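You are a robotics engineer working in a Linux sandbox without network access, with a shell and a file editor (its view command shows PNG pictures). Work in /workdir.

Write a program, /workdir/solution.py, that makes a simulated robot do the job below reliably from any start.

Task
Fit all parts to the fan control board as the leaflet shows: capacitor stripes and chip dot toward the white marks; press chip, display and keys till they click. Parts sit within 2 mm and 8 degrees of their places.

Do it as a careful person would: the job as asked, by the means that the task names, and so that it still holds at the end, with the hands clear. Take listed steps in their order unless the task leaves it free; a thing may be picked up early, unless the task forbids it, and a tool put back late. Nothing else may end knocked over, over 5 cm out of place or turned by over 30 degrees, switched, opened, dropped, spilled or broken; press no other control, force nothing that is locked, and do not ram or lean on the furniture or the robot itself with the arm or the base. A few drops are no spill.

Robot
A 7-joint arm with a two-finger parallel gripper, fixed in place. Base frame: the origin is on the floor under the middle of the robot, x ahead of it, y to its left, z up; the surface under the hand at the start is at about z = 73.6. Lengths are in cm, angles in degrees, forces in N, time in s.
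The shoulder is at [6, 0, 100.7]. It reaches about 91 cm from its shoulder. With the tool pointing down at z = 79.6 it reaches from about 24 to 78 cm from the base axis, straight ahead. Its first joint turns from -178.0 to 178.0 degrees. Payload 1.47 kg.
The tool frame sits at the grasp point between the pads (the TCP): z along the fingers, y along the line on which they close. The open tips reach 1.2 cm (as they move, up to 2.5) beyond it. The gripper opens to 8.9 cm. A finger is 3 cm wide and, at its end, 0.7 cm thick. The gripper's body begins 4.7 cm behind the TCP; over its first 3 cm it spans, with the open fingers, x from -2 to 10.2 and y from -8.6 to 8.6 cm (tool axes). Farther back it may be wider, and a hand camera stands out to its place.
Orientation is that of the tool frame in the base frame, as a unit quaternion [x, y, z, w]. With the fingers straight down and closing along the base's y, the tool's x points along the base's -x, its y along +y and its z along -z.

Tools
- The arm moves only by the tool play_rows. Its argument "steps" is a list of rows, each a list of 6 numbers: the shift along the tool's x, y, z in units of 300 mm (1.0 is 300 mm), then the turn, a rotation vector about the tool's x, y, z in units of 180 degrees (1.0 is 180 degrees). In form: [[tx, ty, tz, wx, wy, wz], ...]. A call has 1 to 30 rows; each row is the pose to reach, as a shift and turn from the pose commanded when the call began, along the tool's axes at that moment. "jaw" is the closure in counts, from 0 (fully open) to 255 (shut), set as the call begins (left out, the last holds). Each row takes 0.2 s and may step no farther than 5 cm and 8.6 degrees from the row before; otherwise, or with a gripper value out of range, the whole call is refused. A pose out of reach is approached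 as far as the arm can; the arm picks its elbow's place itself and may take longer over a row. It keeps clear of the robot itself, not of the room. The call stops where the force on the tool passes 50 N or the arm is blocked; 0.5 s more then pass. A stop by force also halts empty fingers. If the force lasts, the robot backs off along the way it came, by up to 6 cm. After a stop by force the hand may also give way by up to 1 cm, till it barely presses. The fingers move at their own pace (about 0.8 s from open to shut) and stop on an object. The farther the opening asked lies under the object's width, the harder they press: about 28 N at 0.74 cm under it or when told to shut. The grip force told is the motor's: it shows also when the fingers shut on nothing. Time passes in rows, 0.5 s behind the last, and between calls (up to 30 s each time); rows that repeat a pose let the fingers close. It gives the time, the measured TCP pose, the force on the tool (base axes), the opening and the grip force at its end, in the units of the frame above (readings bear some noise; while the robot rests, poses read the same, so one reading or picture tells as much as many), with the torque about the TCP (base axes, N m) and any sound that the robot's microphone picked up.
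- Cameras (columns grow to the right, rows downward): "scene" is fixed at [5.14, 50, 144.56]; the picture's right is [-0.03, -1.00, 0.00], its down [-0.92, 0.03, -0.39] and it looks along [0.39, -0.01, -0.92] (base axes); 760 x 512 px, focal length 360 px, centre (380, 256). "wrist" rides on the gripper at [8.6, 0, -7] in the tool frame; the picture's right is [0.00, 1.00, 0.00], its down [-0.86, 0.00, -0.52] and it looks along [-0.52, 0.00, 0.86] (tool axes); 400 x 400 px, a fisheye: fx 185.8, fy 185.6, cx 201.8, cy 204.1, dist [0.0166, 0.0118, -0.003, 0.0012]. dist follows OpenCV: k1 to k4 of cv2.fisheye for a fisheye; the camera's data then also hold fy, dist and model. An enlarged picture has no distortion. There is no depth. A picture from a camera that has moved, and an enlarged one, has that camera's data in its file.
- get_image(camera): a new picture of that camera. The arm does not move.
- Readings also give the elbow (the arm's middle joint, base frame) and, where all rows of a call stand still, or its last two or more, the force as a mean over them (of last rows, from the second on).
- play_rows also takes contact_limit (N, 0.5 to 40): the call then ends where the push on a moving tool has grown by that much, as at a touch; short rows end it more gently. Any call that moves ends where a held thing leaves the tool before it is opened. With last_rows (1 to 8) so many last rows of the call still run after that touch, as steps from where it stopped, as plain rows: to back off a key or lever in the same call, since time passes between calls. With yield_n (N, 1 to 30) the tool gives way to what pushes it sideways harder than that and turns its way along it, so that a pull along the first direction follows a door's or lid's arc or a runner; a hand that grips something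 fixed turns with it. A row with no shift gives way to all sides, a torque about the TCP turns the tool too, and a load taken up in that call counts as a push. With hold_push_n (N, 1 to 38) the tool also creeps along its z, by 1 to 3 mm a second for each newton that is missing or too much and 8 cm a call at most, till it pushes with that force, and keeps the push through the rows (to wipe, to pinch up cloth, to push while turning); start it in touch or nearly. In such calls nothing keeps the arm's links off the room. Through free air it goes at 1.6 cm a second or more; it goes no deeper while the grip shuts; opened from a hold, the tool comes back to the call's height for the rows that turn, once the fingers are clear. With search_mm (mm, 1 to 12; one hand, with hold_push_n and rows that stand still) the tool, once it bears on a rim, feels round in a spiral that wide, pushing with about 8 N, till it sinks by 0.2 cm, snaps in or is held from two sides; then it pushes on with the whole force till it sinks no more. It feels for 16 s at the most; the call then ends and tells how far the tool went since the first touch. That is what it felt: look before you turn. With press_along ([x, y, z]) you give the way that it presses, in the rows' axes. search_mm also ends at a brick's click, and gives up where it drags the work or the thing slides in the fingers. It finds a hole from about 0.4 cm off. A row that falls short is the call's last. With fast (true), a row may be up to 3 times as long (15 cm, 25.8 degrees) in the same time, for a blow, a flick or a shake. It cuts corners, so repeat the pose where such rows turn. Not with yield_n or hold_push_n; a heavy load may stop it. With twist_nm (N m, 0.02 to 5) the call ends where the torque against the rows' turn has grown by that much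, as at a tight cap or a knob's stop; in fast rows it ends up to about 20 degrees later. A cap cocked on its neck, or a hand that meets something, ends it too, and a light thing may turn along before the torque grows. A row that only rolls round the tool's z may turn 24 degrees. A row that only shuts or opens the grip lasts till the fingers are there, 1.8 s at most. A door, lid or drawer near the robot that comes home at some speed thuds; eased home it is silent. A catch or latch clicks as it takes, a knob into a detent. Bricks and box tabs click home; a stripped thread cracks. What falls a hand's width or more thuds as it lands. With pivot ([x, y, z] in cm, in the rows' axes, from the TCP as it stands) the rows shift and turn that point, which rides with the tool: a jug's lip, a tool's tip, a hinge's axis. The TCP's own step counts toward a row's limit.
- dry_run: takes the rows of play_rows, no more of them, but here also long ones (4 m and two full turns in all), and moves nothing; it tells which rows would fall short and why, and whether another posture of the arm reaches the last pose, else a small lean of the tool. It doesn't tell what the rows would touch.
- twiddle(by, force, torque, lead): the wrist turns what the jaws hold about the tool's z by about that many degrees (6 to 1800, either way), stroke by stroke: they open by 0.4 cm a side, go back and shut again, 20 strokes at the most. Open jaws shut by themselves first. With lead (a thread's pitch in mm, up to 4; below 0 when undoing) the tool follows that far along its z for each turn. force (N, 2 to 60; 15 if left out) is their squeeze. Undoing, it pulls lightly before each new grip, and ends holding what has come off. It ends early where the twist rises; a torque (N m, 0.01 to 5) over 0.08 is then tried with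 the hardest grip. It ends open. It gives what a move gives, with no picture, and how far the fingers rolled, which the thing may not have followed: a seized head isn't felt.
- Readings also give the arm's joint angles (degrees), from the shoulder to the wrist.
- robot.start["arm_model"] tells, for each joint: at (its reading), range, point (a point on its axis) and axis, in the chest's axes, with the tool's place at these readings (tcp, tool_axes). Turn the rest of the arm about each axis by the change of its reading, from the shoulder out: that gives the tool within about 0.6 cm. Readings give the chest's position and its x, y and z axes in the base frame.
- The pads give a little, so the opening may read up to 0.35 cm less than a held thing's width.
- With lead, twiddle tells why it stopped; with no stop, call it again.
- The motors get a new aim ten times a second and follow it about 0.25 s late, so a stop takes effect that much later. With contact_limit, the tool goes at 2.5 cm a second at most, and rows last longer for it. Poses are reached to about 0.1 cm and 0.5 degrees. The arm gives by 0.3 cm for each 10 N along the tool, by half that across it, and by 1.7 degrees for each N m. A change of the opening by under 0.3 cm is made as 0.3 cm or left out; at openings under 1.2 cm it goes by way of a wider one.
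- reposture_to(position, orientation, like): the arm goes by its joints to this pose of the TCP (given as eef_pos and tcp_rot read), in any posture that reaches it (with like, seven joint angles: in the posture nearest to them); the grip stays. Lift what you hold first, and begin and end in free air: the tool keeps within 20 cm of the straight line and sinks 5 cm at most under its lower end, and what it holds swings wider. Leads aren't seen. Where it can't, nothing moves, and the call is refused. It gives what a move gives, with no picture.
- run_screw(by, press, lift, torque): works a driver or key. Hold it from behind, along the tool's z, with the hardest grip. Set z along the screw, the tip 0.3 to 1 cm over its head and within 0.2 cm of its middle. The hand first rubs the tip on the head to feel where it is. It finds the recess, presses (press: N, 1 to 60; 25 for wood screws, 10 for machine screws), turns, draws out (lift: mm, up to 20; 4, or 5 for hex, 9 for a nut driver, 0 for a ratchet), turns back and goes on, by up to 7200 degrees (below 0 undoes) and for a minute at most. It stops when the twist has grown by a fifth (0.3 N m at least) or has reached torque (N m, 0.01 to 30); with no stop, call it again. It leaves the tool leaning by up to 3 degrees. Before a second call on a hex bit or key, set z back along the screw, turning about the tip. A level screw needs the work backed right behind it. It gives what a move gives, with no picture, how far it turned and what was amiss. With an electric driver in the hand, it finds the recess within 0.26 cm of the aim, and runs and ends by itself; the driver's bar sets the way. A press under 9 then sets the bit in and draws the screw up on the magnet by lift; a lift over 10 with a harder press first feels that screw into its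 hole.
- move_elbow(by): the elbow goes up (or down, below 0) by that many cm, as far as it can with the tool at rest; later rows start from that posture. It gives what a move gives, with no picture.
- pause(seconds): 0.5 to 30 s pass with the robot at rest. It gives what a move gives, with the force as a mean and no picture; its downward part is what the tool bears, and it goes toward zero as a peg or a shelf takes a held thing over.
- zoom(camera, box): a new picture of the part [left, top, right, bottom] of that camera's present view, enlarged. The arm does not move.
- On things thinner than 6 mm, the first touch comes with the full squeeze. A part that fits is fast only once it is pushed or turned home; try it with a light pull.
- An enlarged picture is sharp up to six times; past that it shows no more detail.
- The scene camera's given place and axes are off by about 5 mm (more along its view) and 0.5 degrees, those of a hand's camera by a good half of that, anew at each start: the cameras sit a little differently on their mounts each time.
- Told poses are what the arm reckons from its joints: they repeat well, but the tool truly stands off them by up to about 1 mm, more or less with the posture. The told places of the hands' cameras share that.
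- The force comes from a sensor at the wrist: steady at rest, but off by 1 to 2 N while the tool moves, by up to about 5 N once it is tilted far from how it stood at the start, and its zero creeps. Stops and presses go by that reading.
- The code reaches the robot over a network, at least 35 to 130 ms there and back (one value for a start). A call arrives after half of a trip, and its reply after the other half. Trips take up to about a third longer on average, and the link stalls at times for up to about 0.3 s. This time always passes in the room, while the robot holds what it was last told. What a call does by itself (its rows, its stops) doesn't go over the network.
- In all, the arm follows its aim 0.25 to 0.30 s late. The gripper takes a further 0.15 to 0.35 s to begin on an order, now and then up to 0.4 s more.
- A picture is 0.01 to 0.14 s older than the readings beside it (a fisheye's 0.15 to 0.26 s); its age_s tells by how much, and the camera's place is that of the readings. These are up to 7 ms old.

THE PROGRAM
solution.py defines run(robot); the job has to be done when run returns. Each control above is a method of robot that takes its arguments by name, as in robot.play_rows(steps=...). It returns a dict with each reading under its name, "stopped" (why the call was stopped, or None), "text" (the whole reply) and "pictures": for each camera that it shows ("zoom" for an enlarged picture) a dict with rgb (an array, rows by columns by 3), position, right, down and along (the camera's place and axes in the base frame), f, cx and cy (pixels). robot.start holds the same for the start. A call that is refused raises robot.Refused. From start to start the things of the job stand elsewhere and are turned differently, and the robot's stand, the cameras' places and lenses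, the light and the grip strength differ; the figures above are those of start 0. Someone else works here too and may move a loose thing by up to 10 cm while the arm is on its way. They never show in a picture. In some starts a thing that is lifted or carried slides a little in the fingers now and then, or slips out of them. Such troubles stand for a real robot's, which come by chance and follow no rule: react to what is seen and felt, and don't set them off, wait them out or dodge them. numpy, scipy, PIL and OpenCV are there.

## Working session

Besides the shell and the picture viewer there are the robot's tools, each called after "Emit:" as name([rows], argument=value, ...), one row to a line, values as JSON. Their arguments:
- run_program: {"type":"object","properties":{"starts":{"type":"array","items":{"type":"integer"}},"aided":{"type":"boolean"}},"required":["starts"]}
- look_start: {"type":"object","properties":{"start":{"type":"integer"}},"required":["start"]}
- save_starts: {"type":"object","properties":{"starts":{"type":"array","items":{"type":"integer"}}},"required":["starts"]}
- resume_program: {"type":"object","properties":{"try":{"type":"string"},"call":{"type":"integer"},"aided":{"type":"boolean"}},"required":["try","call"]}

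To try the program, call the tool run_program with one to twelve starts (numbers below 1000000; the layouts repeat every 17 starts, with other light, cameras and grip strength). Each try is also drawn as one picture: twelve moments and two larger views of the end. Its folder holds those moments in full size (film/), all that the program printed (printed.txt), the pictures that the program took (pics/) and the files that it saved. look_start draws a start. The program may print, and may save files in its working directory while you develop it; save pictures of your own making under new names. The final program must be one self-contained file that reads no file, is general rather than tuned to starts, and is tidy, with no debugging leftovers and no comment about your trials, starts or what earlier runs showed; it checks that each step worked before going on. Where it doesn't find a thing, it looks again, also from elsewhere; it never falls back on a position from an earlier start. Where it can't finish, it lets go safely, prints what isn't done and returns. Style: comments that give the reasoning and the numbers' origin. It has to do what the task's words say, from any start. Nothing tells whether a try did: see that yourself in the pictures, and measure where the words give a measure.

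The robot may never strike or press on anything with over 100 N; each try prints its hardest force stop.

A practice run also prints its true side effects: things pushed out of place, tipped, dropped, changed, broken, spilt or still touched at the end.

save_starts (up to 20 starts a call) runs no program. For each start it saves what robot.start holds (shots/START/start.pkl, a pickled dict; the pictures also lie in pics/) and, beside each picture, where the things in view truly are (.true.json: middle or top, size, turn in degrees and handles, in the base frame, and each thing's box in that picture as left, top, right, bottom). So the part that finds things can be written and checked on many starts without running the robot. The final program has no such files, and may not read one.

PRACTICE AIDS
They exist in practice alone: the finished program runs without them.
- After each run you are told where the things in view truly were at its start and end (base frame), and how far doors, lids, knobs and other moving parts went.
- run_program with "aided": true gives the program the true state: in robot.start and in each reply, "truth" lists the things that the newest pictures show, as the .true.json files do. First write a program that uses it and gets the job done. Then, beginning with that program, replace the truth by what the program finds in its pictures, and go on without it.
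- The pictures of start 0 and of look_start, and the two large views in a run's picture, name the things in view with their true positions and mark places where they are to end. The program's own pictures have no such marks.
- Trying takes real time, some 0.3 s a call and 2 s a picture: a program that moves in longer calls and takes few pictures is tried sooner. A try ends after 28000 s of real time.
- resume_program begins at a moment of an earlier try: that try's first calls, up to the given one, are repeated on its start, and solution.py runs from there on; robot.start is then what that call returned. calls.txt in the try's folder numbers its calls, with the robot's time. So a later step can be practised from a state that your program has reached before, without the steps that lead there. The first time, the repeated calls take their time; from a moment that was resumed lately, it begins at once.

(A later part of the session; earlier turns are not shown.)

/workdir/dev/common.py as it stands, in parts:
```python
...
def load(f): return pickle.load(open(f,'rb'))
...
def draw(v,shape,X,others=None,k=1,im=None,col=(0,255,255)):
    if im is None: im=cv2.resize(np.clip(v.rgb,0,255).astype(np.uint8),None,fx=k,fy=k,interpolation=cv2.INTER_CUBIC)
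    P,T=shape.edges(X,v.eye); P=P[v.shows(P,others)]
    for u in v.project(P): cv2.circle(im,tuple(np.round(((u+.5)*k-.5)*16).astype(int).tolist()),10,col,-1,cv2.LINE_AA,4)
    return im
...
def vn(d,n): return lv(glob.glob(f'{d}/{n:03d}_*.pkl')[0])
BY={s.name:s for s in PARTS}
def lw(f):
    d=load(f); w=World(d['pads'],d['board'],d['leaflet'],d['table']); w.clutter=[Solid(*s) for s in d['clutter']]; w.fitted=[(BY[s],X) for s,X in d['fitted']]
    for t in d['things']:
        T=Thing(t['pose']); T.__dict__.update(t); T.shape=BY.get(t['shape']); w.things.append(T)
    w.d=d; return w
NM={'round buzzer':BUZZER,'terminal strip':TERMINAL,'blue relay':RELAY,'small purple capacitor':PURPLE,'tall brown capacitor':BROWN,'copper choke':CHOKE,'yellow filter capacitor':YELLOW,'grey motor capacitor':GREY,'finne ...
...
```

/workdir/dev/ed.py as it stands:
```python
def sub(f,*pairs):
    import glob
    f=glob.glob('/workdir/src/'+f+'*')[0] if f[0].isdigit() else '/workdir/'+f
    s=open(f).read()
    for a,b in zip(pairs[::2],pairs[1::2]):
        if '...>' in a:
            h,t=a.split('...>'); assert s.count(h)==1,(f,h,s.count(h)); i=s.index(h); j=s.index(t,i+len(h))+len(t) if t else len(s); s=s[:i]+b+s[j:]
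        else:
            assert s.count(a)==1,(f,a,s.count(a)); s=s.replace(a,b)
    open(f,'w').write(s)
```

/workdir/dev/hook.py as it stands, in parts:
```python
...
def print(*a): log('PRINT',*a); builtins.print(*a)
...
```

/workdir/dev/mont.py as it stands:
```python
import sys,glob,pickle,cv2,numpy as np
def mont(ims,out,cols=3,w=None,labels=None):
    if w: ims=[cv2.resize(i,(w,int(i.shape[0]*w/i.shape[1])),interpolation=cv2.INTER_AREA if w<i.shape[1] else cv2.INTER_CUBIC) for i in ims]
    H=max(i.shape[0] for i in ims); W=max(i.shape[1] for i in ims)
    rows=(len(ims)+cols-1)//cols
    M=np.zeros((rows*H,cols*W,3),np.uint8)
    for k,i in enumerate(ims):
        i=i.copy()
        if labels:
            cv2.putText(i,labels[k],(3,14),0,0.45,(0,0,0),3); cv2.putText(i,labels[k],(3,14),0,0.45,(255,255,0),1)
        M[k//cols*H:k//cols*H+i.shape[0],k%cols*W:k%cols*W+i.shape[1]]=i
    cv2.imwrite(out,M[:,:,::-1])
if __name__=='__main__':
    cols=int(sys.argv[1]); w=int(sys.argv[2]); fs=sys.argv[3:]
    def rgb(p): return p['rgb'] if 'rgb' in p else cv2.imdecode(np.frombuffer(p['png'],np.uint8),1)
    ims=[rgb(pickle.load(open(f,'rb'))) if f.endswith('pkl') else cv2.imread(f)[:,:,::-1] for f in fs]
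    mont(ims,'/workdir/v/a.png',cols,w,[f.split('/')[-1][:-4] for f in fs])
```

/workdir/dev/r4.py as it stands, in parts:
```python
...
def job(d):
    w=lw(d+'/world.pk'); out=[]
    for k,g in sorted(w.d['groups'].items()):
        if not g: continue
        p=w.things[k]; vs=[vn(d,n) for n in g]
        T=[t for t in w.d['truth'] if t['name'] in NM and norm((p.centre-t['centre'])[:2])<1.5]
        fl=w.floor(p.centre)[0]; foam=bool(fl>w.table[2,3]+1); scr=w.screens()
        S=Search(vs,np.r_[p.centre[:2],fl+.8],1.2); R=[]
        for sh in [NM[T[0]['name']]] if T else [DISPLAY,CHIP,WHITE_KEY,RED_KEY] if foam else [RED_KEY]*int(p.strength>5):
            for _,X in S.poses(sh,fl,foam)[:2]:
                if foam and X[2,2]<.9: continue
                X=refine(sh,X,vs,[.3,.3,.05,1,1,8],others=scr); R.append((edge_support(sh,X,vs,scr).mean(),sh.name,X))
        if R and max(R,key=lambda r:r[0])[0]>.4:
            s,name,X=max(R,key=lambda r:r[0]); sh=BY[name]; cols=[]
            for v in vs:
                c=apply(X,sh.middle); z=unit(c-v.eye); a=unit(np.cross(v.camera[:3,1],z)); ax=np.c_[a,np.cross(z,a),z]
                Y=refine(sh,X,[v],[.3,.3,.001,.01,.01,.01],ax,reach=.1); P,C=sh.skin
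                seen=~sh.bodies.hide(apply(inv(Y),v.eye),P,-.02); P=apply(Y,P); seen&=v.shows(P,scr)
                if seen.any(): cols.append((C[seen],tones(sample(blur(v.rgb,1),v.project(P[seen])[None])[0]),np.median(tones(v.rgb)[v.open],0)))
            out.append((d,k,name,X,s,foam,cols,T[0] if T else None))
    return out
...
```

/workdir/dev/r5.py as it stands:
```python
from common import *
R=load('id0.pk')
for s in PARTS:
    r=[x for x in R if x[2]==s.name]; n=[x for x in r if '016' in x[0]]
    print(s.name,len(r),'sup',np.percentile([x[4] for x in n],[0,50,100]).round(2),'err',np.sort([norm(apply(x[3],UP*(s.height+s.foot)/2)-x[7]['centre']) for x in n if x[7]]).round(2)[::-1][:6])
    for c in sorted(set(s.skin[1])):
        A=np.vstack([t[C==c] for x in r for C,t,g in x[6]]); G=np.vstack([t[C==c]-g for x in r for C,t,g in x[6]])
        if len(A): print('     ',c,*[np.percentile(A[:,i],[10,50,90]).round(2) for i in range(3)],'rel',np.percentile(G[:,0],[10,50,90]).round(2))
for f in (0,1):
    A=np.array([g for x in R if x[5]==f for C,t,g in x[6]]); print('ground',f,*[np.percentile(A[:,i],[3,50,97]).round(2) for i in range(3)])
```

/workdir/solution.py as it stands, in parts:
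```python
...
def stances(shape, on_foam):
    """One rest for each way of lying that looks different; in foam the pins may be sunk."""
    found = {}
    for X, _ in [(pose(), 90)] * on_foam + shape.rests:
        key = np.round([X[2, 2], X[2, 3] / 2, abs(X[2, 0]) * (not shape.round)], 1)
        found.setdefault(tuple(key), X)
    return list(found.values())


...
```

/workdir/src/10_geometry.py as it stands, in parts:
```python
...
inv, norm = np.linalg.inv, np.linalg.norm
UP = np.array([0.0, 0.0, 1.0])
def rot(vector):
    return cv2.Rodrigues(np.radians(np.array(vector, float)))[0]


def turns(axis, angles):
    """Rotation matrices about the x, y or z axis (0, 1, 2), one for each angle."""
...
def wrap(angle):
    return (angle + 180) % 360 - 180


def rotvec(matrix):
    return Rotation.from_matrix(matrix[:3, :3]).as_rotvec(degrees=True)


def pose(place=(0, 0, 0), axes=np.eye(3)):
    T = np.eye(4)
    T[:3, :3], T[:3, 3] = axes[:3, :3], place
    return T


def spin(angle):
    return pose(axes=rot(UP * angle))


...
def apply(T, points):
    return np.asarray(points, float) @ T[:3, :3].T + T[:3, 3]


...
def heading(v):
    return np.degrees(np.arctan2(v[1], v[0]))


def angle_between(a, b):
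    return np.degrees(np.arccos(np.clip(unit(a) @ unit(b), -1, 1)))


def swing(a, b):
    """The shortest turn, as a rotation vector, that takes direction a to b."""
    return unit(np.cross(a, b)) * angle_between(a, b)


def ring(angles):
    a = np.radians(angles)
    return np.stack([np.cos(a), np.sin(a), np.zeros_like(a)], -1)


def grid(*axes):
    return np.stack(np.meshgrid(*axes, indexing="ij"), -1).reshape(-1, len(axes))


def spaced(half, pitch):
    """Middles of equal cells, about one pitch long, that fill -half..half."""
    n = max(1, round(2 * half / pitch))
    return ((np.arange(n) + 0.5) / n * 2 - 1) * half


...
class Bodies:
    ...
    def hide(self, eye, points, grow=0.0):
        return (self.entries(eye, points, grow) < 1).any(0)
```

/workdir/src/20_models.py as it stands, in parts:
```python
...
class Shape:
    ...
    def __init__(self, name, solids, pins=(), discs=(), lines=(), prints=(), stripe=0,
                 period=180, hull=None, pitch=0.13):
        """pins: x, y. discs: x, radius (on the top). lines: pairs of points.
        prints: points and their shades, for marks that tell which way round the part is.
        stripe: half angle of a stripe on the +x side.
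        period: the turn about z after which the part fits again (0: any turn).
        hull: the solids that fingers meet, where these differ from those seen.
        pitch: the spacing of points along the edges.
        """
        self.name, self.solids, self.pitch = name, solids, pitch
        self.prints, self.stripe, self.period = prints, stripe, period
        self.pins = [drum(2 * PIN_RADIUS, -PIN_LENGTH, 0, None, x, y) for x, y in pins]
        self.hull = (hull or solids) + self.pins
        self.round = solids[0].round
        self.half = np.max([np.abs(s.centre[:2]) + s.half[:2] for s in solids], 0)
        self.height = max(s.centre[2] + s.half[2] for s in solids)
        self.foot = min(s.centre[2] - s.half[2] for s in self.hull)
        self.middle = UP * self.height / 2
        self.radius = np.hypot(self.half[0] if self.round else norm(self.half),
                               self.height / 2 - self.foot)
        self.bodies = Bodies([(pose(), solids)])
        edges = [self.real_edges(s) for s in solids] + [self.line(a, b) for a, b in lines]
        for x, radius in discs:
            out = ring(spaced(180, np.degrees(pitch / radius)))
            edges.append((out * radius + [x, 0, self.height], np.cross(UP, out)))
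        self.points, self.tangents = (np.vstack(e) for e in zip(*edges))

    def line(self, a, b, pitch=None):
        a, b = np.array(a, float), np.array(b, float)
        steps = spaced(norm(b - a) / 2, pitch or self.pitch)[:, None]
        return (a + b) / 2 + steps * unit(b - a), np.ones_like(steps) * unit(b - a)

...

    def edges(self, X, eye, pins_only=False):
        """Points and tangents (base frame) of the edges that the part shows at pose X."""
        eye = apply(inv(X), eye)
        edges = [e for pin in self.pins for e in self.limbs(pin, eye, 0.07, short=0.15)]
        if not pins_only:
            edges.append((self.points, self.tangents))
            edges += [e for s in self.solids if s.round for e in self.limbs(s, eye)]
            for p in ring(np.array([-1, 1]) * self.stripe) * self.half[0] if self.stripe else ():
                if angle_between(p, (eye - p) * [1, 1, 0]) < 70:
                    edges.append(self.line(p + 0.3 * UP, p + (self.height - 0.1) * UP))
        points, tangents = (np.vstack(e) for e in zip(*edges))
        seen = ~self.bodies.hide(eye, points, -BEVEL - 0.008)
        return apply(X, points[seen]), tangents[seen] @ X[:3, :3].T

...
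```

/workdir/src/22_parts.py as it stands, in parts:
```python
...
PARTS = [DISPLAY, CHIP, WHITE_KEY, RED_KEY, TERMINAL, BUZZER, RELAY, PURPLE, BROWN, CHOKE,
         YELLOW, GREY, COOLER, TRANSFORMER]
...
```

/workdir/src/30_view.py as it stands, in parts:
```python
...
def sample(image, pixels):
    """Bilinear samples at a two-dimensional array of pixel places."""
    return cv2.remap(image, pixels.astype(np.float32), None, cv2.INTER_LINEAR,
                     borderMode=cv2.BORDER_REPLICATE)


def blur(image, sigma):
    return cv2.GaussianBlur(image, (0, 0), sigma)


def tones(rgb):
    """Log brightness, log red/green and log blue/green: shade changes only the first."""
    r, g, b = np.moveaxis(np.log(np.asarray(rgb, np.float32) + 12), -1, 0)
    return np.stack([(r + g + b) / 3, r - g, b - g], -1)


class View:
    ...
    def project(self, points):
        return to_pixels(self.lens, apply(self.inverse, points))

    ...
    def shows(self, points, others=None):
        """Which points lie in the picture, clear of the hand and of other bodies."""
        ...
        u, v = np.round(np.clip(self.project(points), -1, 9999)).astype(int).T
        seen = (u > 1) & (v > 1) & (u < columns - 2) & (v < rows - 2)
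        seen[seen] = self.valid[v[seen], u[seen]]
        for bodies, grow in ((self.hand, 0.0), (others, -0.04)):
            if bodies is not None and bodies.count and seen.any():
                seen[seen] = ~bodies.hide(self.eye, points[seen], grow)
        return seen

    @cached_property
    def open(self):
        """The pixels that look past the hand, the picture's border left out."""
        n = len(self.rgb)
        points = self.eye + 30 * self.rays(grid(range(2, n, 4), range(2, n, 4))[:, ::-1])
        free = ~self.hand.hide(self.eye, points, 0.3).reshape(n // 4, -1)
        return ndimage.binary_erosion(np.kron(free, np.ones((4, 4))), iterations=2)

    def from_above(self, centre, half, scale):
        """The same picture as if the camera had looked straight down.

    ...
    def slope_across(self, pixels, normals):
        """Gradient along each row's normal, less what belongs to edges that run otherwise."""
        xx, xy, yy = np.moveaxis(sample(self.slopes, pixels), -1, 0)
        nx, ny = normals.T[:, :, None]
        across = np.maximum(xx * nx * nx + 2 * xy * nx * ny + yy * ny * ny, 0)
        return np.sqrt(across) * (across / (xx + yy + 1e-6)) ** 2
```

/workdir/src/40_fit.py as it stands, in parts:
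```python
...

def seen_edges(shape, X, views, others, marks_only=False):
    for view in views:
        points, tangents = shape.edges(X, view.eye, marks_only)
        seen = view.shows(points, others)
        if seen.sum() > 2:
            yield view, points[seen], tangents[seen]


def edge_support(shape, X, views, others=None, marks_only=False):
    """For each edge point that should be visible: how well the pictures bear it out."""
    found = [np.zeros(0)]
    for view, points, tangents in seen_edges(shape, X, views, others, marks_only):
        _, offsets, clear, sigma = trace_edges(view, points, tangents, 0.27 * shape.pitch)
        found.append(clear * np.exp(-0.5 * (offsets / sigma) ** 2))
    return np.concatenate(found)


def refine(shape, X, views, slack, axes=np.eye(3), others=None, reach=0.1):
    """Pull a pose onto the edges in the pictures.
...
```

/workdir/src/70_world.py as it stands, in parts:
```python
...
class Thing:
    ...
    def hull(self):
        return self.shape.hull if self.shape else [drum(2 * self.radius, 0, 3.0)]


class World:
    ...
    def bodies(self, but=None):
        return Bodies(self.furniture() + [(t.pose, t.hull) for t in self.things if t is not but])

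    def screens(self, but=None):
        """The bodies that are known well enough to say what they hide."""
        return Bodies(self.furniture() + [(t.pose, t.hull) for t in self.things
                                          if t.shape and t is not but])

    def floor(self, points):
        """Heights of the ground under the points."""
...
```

View /workdir/v/a.png

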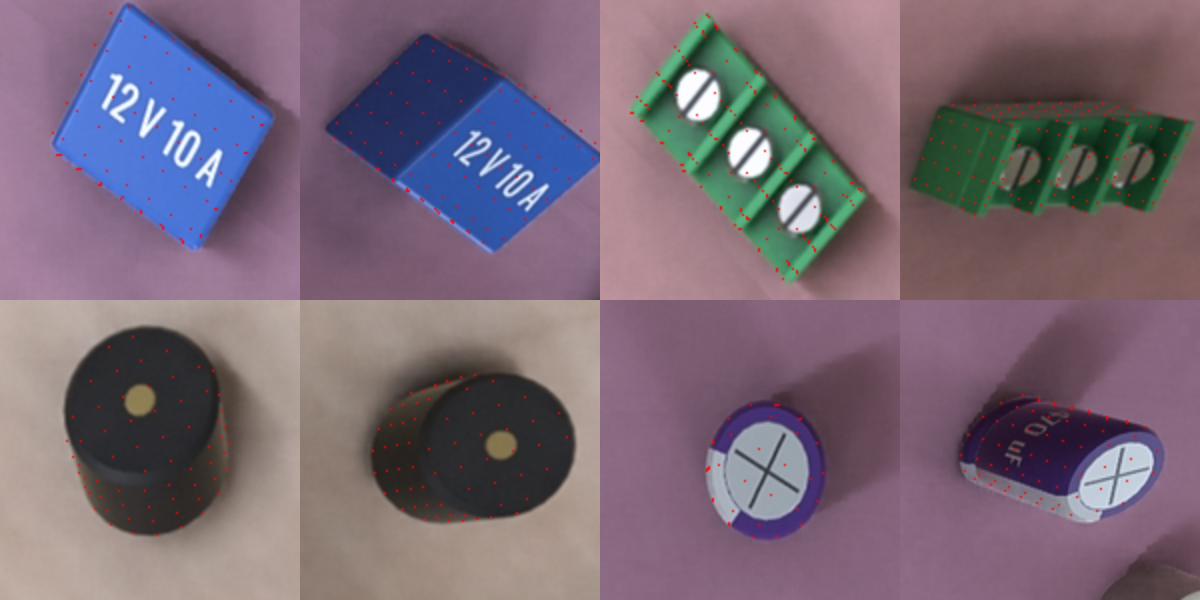

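```bash
cd /workdir/dev && python3 - <<'E'
from ed import sub
sub('20','''    @cached_property
    def skin(self):...>    @cached_property
''','''    def skin(self, X, eye):
        """Points (base frame) that fill the part's outline evenly, and the colour at each."""
        eye = apply(inv(X), eye)
        steps = spaced(self.radius, self.radius / 9)
        ends = self.middle + grid(steps, steps, [0]) @ rot(swing(UP, eye - self.middle)).T
        entries = self.bodies.entries(eye, ends, -0.04)
        hit = np.isfinite(entries.min(0))
        points = eye + (ends - eye)[hit] * entries.min(0)[hit, None]
        colours = np.array([s.colour for s in self.solids], object)[entries.argmin(0)[hit]]
        if self.stripe:
            lid = (norm(points[:, :2], axis=1) < 0.71 * self.half[0]) & (points[:, 2] > 1)
            colours[lid | (np.abs(heading(points.T)) < self.stripe) & (points[:, 2] > 0.1)] = "silver"
        return apply(X, points), colours

    @cached_property
''')
sub('40','marks_only=False):\n    for view in views:\n        points, tangents = shape.edges(X, view.eye, marks_only)','pins_only=False):\n    for view in views:\n        points, tangents = shape.edges(X, view.eye, pins_only)','others=None, marks_only=False)','others=None, pins_only=False)','others, marks_only):','others, pins_only):')
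open('/workdir/src/45_identify.py','a').write('''

def print_score(shape, X, views, others):
    """How well the shades on the part agree with its marks: summed correlations."""
    score = 0.0
    for view, (points, shades) in product(views, shape.prints):
        seen = (view.shows(apply(X, points), others)
                & ~shape.bodies.hide(apply(inv(X), view.eye), points, -0.02))
        if seen.sum() > 10 and np.ptp(shades[seen] * 1.0) > 0:
            found = tones(sample(view.rgb, view.project(apply(X, points[seen]))[None]))[0, :, 0]
            expected = shades[seen] - shades[seen].mean()
            # The 0.1 keeps mere shading from counting as a mark.
            score += np.mean(found * expected) / (shades.std() * np.hypot(found.std(), 0.1))
    return score


def way_round(shape, X, views, others):
    """Of the poses that give the same outline, the one that pins and marks speak for most;
    also by how much it beats the next one that is really different."""
    def merit(Y):
        pins = (edge_support(shape, Y, views, others, pins_only=True) - 0.25).sum() / 6
        return pins + print_score(shape, Y, views, others)

    flips = [pose()]
    if shape.reversible:
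        flips.append(pose(2 * shape.middle, turns(0, 180)))
    rolls = np.arange(0, max(shape.period, 1), 6 if shape.round else 180)
    poses = [X @ flip @ spin(roll) for flip in flips for roll in rolls]
    merits = np.array([merit(Y) for Y in poses])
    best = poses[merits.argmax()]
    rivals = [m for Y, m in zip(poses, merits) if misfit(shape, Y, best) > 25]
    return best, merits.max() - max(rivals, default=0)
''')
sub('20','''        self.half = np.max(''','''        self.reversible = len(solids) == 1 or self.hull[0].round or len(solids) == 8
        self.half = np.max(''','''    def line(self''','''    def misfit(self, A, B):
        """The angle between two poses, leaving out turns that don't matter for this part."""
        if not self.period:
            return angle_between(A[:3, 2], B[:3, 2])
        return min(norm(rotvec(inv(A) @ B @ spin(roll))) for roll in range(0, 360, self.period))

    def line(self''')
sub('45','misfit(shape, Y, best)','shape.misfit(Y, best)')
sub('dev/r4.py',"sh=BY[name]; cols=[]","sh=BY[name]; cols=[]\n            if sh.stripe: X=way_round(sh,X,vs,scr)[0]","P,C=sh.skin\n","P,C=sh.skin(Y,v.eye)\n","seen=~sh.bodies.hide(apply(inv(Y),v.eye),P,-.02); P=apply(Y,P); seen&=","seen=")
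E
python3 r4.py 2>/dev/null; python3 r5.py | grep -v sup
```

```text
Traceback (most recent call last):
  File "/workdir/dev/r5.py", line 6, in <module>
    for c in sorted(set(s.skin[1])):
                        ~~~~~~^^^
TypeError: 'method' object is not subscriptable
```

```bash
cd /workdir/dev && sed -i 's/set(s.skin\[1\])/{c for x in r for C,_,_ in x[6] for c in C}/' r5.py && python3 r5.py | grep -v sup
```

```text
      glass [3.97 4.47 5.28] [-0.    0.03  0.09] [-0.02  0.06  0.1 ] rel [-1.   -0.57  0.22]
      white [4.42 4.7  5.15] [0.   0.07 0.14] [-0.02  0.04  0.08] rel [-0.56 -0.26  0.12]
      black [3.78 4.24 4.9 ] [-0.03 -0.01  0.06] [0.   0.06 0.1 ] rel [-1.06 -0.8  -0.13]
      white [4.47 5.13 5.37] [0.01 0.03 0.19] [-0.09 -0.05 -0.  ] rel [-0.46  0.2   0.41]
      red [3.82 4.3  4.64] [0.68 0.95 1.21] [-0.28  0.03  0.21] rel [-1.14 -0.71 -0.4 ]
      green [3.87 4.25 4.67] [-0.74 -0.54 -0.26] [-0.51 -0.36 -0.21] rel [-1.16 -0.74 -0.4 ]
      metal [4.52 5.1  5.55] [-0.1  -0.02  0.04] [-0.16  0.02  0.08] rel [-0.45  0.01  0.42]
      black [3.73 4.06 4.37] [-0.02  0.03  0.09] [-0.13  0.01  0.08] rel [-1.4  -1.14 -0.75]
      blue [4.04 4.64 4.99] [-0.56 -0.36 -0.09] [0.35 0.53 0.64] rel [-0.92 -0.36 -0.09]
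      purple [3.83 4.15 4.86] [0.08 0.36 0.48] [0.13 0.46 0.67] rel [-1.06 -0.77 -0.07]
      silver [4.65 5.07 5.26] [-0.02 -0.    0.11] [-0.    0.04  0.16] rel [-0.26  0.17  0.32]
      brown [3.6  3.93 4.46] [0.12 0.28 0.38] [-0.26 -0.1   0.04] rel [-1.34 -1.08 -0.56]
      silver [4.59 5.1  5.29] [-0.03 -0.    0.07] [-0.07  0.03  0.07] rel [-0.37  0.17  0.37]
      copper [3.55 3.95 4.32] [0.48 0.78 0.95] [-0.96 -0.49 -0.16] rel [-1.62 -1.18 -0.75]
      iron [3.95 4.24 4.71] [0.01 0.09 0.28] [-0.22 -0.07  0.07] rel [-1.16 -0.86 -0.38]
      yellow [4.3  4.93 5.19] [0.07 0.11 0.19] [-1.3  -0.78 -0.53] rel [-0.81 -0.27  0.02]
      grey [4.17 4.66 4.92] [-0.04 -0.02  0.05] [-0.04  0.08  0.11] rel [-0.75 -0.3  -0.08]
      metal [4.15 4.62 5.25] [-0.01  0.02  0.07] [-0.11 -0.01  0.05] rel [-0.95 -0.47  0.11]
      black [3.5  3.85 4.65] [0.03 0.1  0.21] [-0.63 -0.15  0.01] rel [-1.65 -1.2  -0.46]
      iron [4.05 4.54 5.13] [-0.03  0.01  0.14] [-0.35  0.02  0.11] rel [-1.04 -0.53 -0.  ]
      yellow [4.18 4.61 5.04] [0.11 0.19 0.3 ] [-1.47 -0.93 -0.49] rel [-0.94 -0.44 -0.09]
ground 0 [4.77 5.1  5.39] [0.03 0.08 0.15] [-0.3  -0.13 -0.02]
ground 1 [4.68 4.97 5.21] [0.14 0.25 0.32] [0.02 0.1  0.18]
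```

```bash
cd /workdir && cat > src/45_identify.py <<'E'


# ---------------------------------------------------------------------------
# Telling which part lies somewhere, and how
# ---------------------------------------------------------------------------

# Each colour's tones (brightness against the picture's median) and their spreads.
COLOURS = {
    "black": ((-1.0, 0.02, 0.02), (0.35, 0.06, 0.10)),
    "iron": ((-0.7, 0.05, -0.03), (0.40, 0.10, 0.13)),
    "grey": ((-0.4, -0.01, 0.07), (0.33, 0.05, 0.07)),
    "glass": ((-0.4, 0.03, 0.05), (0.60, 0.06, 0.07)),
    "metal": ((-0.35, 0.01, -0.01), (0.50, 0.06, 0.08)),
    "silver": ((0.15, 0.0, 0.04), (0.30, 0.06, 0.08)),
    "white": ((0.1, 0.05, -0.03), (0.35, 0.08, 0.07)),
    "red": ((-0.7, 0.95, 0.02), (0.35, 0.25, 0.20)),
    "copper": ((-1.15, 0.76, -0.5), (0.40, 0.22, 0.32)),
    "brown": ((-1.05, 0.27, -0.1), (0.35, 0.11, 0.13)),
    "yellow": ((-0.35, 0.15, -0.88), (0.40, 0.09, 0.30)),
    "green": ((-0.75, -0.53, -0.36), (0.35, 0.20, 0.15)),
    "blue": ((-0.45, -0.36, 0.52), (0.40, 0.20, 0.15)),
    "purple": ((-0.75, 0.35, 0.45), (0.35, 0.15, 0.18)),
}
Match = namedtuple("Match", "score shape pose")


def likeness(found, colours):
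    """From 1 where tones are those of the named colours, to 0."""
    mean, spread = np.array([COLOURS[name] for name in colours]).transpose(1, 0, 2)
    return 1 / (1 + ((((found - mean) / spread) ** 2).sum(-1) / 5) ** 3)


def colour_support(shape, X, views, others):
    found = [np.zeros(1)]
    for view in views:
        points, colours = shape.skin(X, view.eye)
        seen = view.shows(points, others)
        if seen.any():
            found.append(likeness(view.tones_at(points[seen]), colours[seen]))
    return np.concatenate(found).mean()


def print_support(shape, X, views, others):
    """How well the shades on the part agree with its marks: summed correlations."""
    score = 0.0
    for view, (points, shades) in product(views, shape.prints):
        seen = (view.shows(apply(X, points), others)
                & ~shape.bodies.hide(apply(inv(X), view.eye), points, -0.02))
        if seen.sum() > 10:
            found = view.tones_at(apply(X, points[seen]))[:, 0]
            expected = shades[seen] - shades[seen].mean()
            # The 0.1 keeps mere shading from counting as a mark.
            score += np.mean(found * expected) / (shades.std() * np.hypot(found.std(), 0.1))
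    return score


def pin_support(shape, X, views, others):
    """Above zero if the pins show where they should, below if they are missing there."""
    return (edge_support(shape, X, views, others, pins_only=True) - 0.2).sum() / 6


def mean_support(shape, X, views, others):
    support = edge_support(shape, X, views, others)
    return support.sum() / (len(support) + 5)


def way_round(shape, X, views, others):
    """Of the poses with the same outline, the one that pins and marks speak for most; also
    by how much it beats the best one that is really different."""
    flips = [pose(), pose(2 * shape.middle, turns(0, 180))][:1 + shape.reversible]
    rolls = np.arange(0, max(shape.period, 1), 6 if shape.round else 180)
    poses = [X @ flip @ spin(roll) for flip in flips for roll in rolls]
    merits = np.array([pin_support(shape, Y, views, others) + print_support(shape, Y, views, others)
                       + 0.1 * Y[2, 2] for Y in poses])
    best = poses[merits.argmax()]
    rivals = [merit for Y, merit in zip(poses, merits) if shape.misfit(Y, best) > 25]
    return best, merits.max() - max(rivals, default=-np.inf)


def stances(shape, on_foam):
    """One rest for each way of lying that looks different; in foam the pins may be sunk."""
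    found = {}
    for X, _ in [(pose(), 90)] * on_foam + shape.rests:
        key = np.round([X[2, 2], X[2, 3] / 2, abs(X[2, 0]) * (not shape.round)], 1)
        found.setdefault(tuple(key), X)
    return list(found.values())


class Search:
    """Slides a part's edges over views of a patch, at every yaw."""

    SCALE = 12  # pixels per cm

    def __init__(self, views, cells):
        """cells: points on the ground; the part's middle lies over one of them, or nearly."""
        self.centre = cells.mean(0) + 0.8 * UP
        reach = min(np.abs(cells - self.centre)[:, :2].max() + 0.4, 5.0)
        self.steps = round(reach * self.SCALE)
        steps = np.arange(-self.steps, self.steps + 1) / self.SCALE
        self.shifts = grid(-steps, steps, [0])[:, [1, 0, 2]]
        self.allowed = norm((self.centre + self.shifts[:, None] - cells)[..., :2], axis=2).min(1) < 0.4
        self.tones = np.array([view.tones_at(self.centre + self.shifts[self.allowed])
                               for view in views])
        self.flats = [view.from_above(self.centre, reach + 3.5, self.SCALE) for view in views]
        self.windows = []
        for flat in self.flats:
            n = len(flat.valid)
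            pixels = grid(range(n), range(n))[:, ::-1].reshape(n, n, 2)
            slopes = np.array([flat.slope_across(pixels, np.tile(normal[:2], (n, 1)))
                               for normal in ring(np.arange(8) * 22.5)], np.float32) ** 2
            maps = [blur(m * flat.valid, 0.7) for m in slopes / (slopes + (4 * flat.grain) ** 2)]
            self.windows.append(np.lib.stride_tricks.sliding_window_view(
                np.array(maps), [len(steps)] * 2, (1, 2)))

    def may_be(self, shape):
        """Whether 0.15 square cm of the patch have the colour of the part's bulk."""
        colour = max(shape.solids, key=lambda solid: solid.half.prod()).colour
        return (likeness(self.tones, [colour]) > 0.6).sum(1).mean() > 0.15 * self.SCALE ** 2

    def slide(self, shape, X):
        total = count = 0
        for flat, windows in zip(self.flats, self.windows):
            points, tangents = shape.edges(X, flat.eye)
            points, tangents = (a[::len(a) // 100 + 1] for a in (points, tangents))
            pixels = flat.project(points)
            ways = heading((flat.project(points + 0.01 * tangents) - pixels).T)
            u, v = np.clip(np.round(pixels).astype(int) - self.steps, 0, windows.shape[1] - 1).T
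            total = total + windows[np.round(ways / 22.5 + 4).astype(int) % 8, v, u].sum(0)
            count += len(points)
        scores = total.ravel() * self.allowed / count
        return Match(scores.max(), shape, pose(self.shifts[scores.argmax()]) @ X)

    def matches(self, shape, floor, on_foam):
        """The best rough pose for each of the part's stances."""
        for stance in stances(shape, on_foam):
            span = 360 if abs(stance[2, 2]) < 0.99 else 1 if shape.round else 180
            tried = []
            for yaw in range(0, span, 9):
                X = spin(yaw) @ stance
                X[:3, 3] += [*(self.centre - apply(X, shape.middle))[:2], floor]
                tried.append(self.slide(shape, X))
            yield max(tried, key=lambda match: match.score)


def fit_lying(shape, X, views, others):
    """A part's exact pose; it may lean on something or hang in the foam, if that fits better."""
    X = refine(shape, X, views, [0.3, 0.3, 0.03, 0.1, 0.1, 8], others=others)
    free = refine(shape, X, views, [0.3, 0.3, 0.3, 10, 10, 8], others=others, reach=0.15)
    return max((Match(mean_support(shape, Y, views, others) * weight, shape, Y)
                for Y, weight in ((X, 1), (free, 0.93))), key=lambda match: match.score)


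def identify(views, cells, floors, others, shapes):
    """The part that a patch most likely is. floors: heights, each with whether it is foam."""
    search = Search(views, cells)
    rough = [match for shape in filter(search.may_be, shapes) for floor in floors
             for match in search.matches(shape, *floor)]
    rough.sort(key=lambda m: -m.score * colour_support(m.shape, m.pose, views, others) ** 0.5)
    found = [Match(0.0, None, None)]
    for _, shape, X in rough[:5]:
        X = way_round(shape, fit_lying(shape, X, views, others).pose, views, others)[0]
        score, _, X = fit_lying(shape, X, views, others)
        found.append(Match(score * colour_support(shape, X, views, others) ** 0.5, shape, X))
    return sorted(found, key=lambda match: -match.score)
E
cd dev && python3 - <<'E'
from ed import sub
sub('30','''    @cached_property
    def slopes(self):''','''    @cached_property
    def brightness(self):
        return np.median(tones(self.rgb[self.open][::7])[:, 0]) if self.open.any() else 5.0

    def tones_at(self, points):
        return tones(sample(self.rgb, self.project(points)[None])[0]) - [self.brightness, 0, 0]

    @cached_property
    def slopes(self):''')
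E
cat > r9.py <<'E'
from common import *
def job(d):
    w=lw(d+'/world.pk'); out=[]; scr=w.screens()
    for k,g in sorted(w.d['groups'].items()):
        if not g: continue
        p=w.things[k]; vs=[vn(d,n) for n in g]; t0=time.time()
        T=[t for t in w.d['truth'] if t['name'] in NM and norm((p.centre-t['centre'])[:2])<1.5]
        fl=[(h,bool(abs(h-w.table[2,3]-1.4)<.1)) for h in np.unique(w.floor(p.cells))]
        M=identify(vs,p.cells,fl,scr,PARTS)
        out.append((d,k,[(m.score,m.shape and m.shape.name,m.pose) for m in M],M[0].shape and way_round(M[0].shape,M[0].pose,vs,scr)[1],T[0] if T else None,time.time()-t0))
    return out
if __name__=='__main__':
    R=sum(Pool(2).map(job,[f[:-9] for f in sorted(glob.glob('../runs/'+sys.argv[1]+'/world.pk'))]),[]); pickle.dump(R,open('id1.pk','wb'))
E
cat > r10.py <<'E'
from common import *
R=load('id1.pk'); print('time',np.mean([r[-1] for r in R])); S={}
for d,k,M,mg,t,_ in R:
    s,name,X=M[0]; other=max([m[0] for m in M if m[1]!=name],default=0)
    if t:
        sh=NM[t['name']]; e=norm(apply(X,UP*(sh.height+sh.foot)/2)-t['centre']) if name else 9; tilt=angle_between(X[:3,2],UP) if name else 0
        dy=(heading(X[:3,0])-t['yaw']+sh.period/2)%max(sh.period,1)-sh.period/2 if name else 0
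        if sh.name!=name or e>.22 or abs(tilt-t['tilt'])>4: print('BAD',d[8:],k,sh.name,name,round(s,2),round(other,2),round(e,2),round(tilt),t['tilt'])
    if t or s>.35: S.setdefault(name,[]).append((s,s-other,mg or 0,dy if t and t['tilt']<40 else np.nan))
    elif s>.15: print('junk',d[8:],k,name,round(s,2))
for n,a in S.items():
    a=np.array(a); print(n,len(a),'score',np.sort(a[:,0])[:3].round(2),'lead',np.sort(a[:,1])[:3].round(2),'round',np.sort(a[:,2])[:5].round(2),'yaw',a[np.isfinite(a[:,3]),3].round().astype(int))
E
python3 r9.py '016*' && python3 r10.py
```

```text
multiprocessing.pool.RemoteTraceback: 
"""
Traceback (most recent call last):
  File "/workdir/dev/r9.py", line 9, in job
    M=identify(vs,p.cells,fl,scr,PARTS)
  File "/workdir/src/45_identify.py", line 161, in identify
    X = way_round(shape, fit_lying(shape, X, views, others).pose, views, others)[0]
        ~~~~~~~~~^^^^^^^^^^^^^^^^^^^^^^^^^^^^^^^^^^^^^^^^^^^^^^^^^^^^^^^^^^^^^^^
  File "/workdir/src/45_identify.py", line 73, in way_round
    merits = np.array([pin_support(shape, Y, views, others) + print_support(shape, Y, views, others)
                       ~~~~~~~~~~~^^^^^^^^^^^^^^^^^^^^^^^^^
  File "/workdir/src/45_identify.py", line 59, in pin_support
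    return (edge_support(shape, X, views, others, pins_only=True) - 0.2).sum() / 6
            ~~~~~~~~~~~~^^^^^^^^^^^^^^^^^^^^^^^^^^^^^^^^^^^^^^^^^
  File "/workdir/src/40_fit.py", line 38, in edge_support
    for view, points, tangents in seen_edges(shape, X, views, others, pins_only):
                                  ~~~~~~~~~~^^^^^^^^^^^^^^^^^^^^^^^^^^^^^^^^^^^^
  File "/workdir/src/40_fit.py", line 29, in seen_edges
    points, tangents = shape.edges(X, view.eye, pins_only)
                       ~~~~~~~~~~~^^^^^^^^^^^^^^^^^^^^^^^^
  File "/workdir/src/20_models.py", line 113, in edges
    points, tangents = (np.vstack(e) for e in zip(*edges))
    ^^^^^^^^^^^^^^^^
ValueError: not enough values to unpack (expected 2, got 0)
"""

The above exception was the direct cause of the following exception:

Traceback (most recent call last):
  File "/workdir/dev/r9.py", line 13, in <module>
    R=sum(Pool(2).map(job,[f[:-9] for f in sorted(glob.glob('../runs/'+sys.argv[1]+'/world.pk'))]),[]); pickle.dump(R,open('id1.pk','wb'))
          ~~~~~~~~~~~^^^^^^^^^^^^^^^^^^^^^^^^^^^^^^^^^^^^^^^^^^^^^^^^^^^^^^^^^^^^^^^^^^^^^^^^^^^^^
ValueError: not enough values to unpack (expected 2, got 0)
```

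```bash
cd /workdir/dev && python3 - <<'E'
from ed import sub
sub('45','''    return (edge_support(shape, X, views, others, pins_only=True) - 0.2).sum() / 6''','''    if not shape.pins:
        return 0.0
    return (edge_support(shape, X, views, others, pins_only=True) - 0.2).sum() / 6''')
E
python3 r9.py '016*' && python3 r10.py
```

```text
time 1.3453548519699663
junk 016_start1 7 relay 0.31
junk 016_start1 8 relay 0.17
junk 016_start1 9 relay 0.34
junk 016_start1 16 relay 0.27
junk 016_start1 20 relay 0.15
junk 016_start2 7 relay 0.28
junk 016_start2 8 relay 0.25
junk 016_start2 10 relay 0.32
junk 016_start2 12 cooler 0.33
junk 016_start2 16 relay 0.16
junk 016_start2 19 relay 0.19
junk 016_start22 7 relay 0.28
BAD 016_start22 9 buzzer buzzer 0.44 0.1 0.06 4 0
junk 016_start22 21 display 0.17
junk 016_start22 22 display 0.2
junk 016_start25 6 relay 0.23
junk 016_start25 7 relay 0.18
junk 016_start25 10 relay 0.31
BAD 016_start25 16 brown capacitor brown capacitor 0.35 0.22 0.43 178 0
junk 016_start26 9 relay 0.21
junk 016_start26 11 relay 0.23
junk 016_start26 12 relay 0.19
junk 016_start26 15 relay 0.18
junk 016_start26 20 relay 0.23
junk 016_start26 27 relay 0.27
junk 016_start33 9 relay 0.29
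junk 016_start33 12 relay 0.17
junk 016_start33 21 display 0.23
junk 016_start33 22 relay 0.16
red key 5 score [0.52 0.7  0.7 ] lead [0.41 0.44 0.45] round [0.2 0.2 0.2 0.2 0.2] yaw []
terminal strip 6 score [0.52 0.53 0.61] lead [0.42 0.52 0.53] round [1.26 1.35 1.7  2.55 3.13] yaw [0 0 0 0 0 0]
relay 18 score [0.55 0.61 0.63] lead [0.55 0.61 0.63] round [0.52 0.57 0.62 0.75 0.86] yaw [ 2  2  1 -1 -1  0  0  0  0  0  0  0  0  0  0  0  0  0]
choke 6 score [0.51 0.55 0.59] lead [0.28 0.29 0.33] round [0.75 0.76 1.14 1.14 1.43] yaw []
chip 6 score [0.49 0.51 0.59] lead [0.27 0.27 0.29] round [2.73 2.78 2.79 2.82 2.82] yaw [0 0 1 0 0 0]
transformer 5 score [0.45 0.53 0.56] lead [0.22 0.27 0.32] round [1.09 1.15 1.15 1.21 1.31] yaw [ 0  0  0 -1  0]
purple capacitor 12 score [0.58 0.6  0.6 ] lead [0.35 0.36 0.39] round [0.13 0.31 0.35 0.5  0.64] yaw [ 7  5 -2  1  3 -2  2 -1 -6 -4  3  0]
white key 16 score [0.49 0.57 0.58] lead [0.35 0.35 0.38] round [0.2 0.2 0.2 0.2 0.2] yaw []
display 6 score [0.59 0.62 0.7 ] lead [0.26 0.27 0.31] round [0. 0. 0. 0. 0.] yaw [-180]
brown capacitor 10 score [0.35 0.42 0.55] lead [0.14 0.24 0.34] round [0.39 0.59 0.88 0.94 1.61] yaw [  2  -1   0 134  -4   0]
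buzzer 6 score [0.44 0.57 0.57] lead [0.34 0.37 0.39] round [0.   0.   0.   0.   0.11] yaw [  5 -13 -15   0   2  -1]
grey capacitor 3 score [0.52 0.56 0.59] lead [0.23 0.23 0.26] round [3.48 3.67 4.7 ] yaw []
yellow capacitor 5 score [0.59 0.6  0.7 ] lead [0.26 0.31 0.42] round [2.44 3.99 4.11 4.54 5.57] yaw []
cooler 1 score [0.57] lead [0.14] round [3.56] yaw []
```

```bash
cd /workdir/dev && cat > r11.py <<'E'
from common import *
R=load('id1.pk'); ims=[]
for d,k,M,mg,t,_ in R:
    s,name,X=M[0]
    if t and name and BY[name].stripe and t['tilt']==0:
        w=lw(d+'/world.pk'); vs=[vn(d,n) for n in w.d['groups'][k]]; sh=BY[name]
        if X[2,2]<0 or s<.45 or mg<.2:
            for v in vs: c=v.project(apply(X,sh.middle)).astype(int)*2; ims.append(draw(v,sh,X,k=2)[max(c[1]-150,0):c[1]+150,max(c[0]-150,0):c[0]+150])
        if X[2,2]<0: continue
        X0=X@spin(t['yaw']-heading(X[:3,0])); a=np.arange(-15,16.)
        o=[]
        P=sh.prints
        for pr in (P,P[:1],P[1:]): sh.prints=pr; m=[print_support(sh,X0@spin(r),vs,None) for r in a]; o.append((int(a[np.argmax(m)]),round(float(max(m)),2)))
        sh.prints=P
        print(name[:5],round(wrap(heading(X[:3,0])-t['yaw'])),o,round(angle_between(X[:3,2],UP)))
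mont(ims,'/workdir/v/a.png',3)
E
python3 r11.py
```

```text
purpl 7 [(0, 3.77), (-1, 1.92), (0, 1.86)] 2
purpl 5 [(0, 4.06), (1, 2.27), (0, 1.8)] 3
brown 2 [(0, 4.08), (1, 2.29), (0, 1.81)] 0
purpl -2 [(0, 4.11), (1, 2.25), (0, 1.87)] 0
brown -1 [(0, 4.35), (0, 2.65), (0, 1.71)] 1
purpl 1 [(0, 4.17), (-1, 2.07), (0, 2.1)] 0
purpl 3 [(1, 3.22), (2, 1.93), (0, 1.29)] 2
brown 0 [(0, 3.67), (0, 2.16), (1, 1.51)] 0
purpl -2 [(1, 3.91), (0, 2.43), (1, 1.48)] 2
purpl 2 [(1, 3.59), (1, 1.99), (0, 1.61)] 3
purpl -1 [(0, 3.69), (1, 2.19), (0, 1.51)] 2
purpl -6 [(0, 2.98), (0, 1.84), (0, 1.15)] 3
brown -4 [(0, 3.25), (-1, 2.32), (1, 0.97)] 2
purpl -4 [(0, 3.03), (-2, 2.12), (1, 0.94)] 2
brown 0 [(1, 4.12), (1, 2.52), (0, 1.61)] 0
purpl 3 [(1, 3.93), (1, 2.12), (0, 1.81)] 2
purpl 0 [(0, 4.08), (1, 2.41), (0, 1.68)] 3
```

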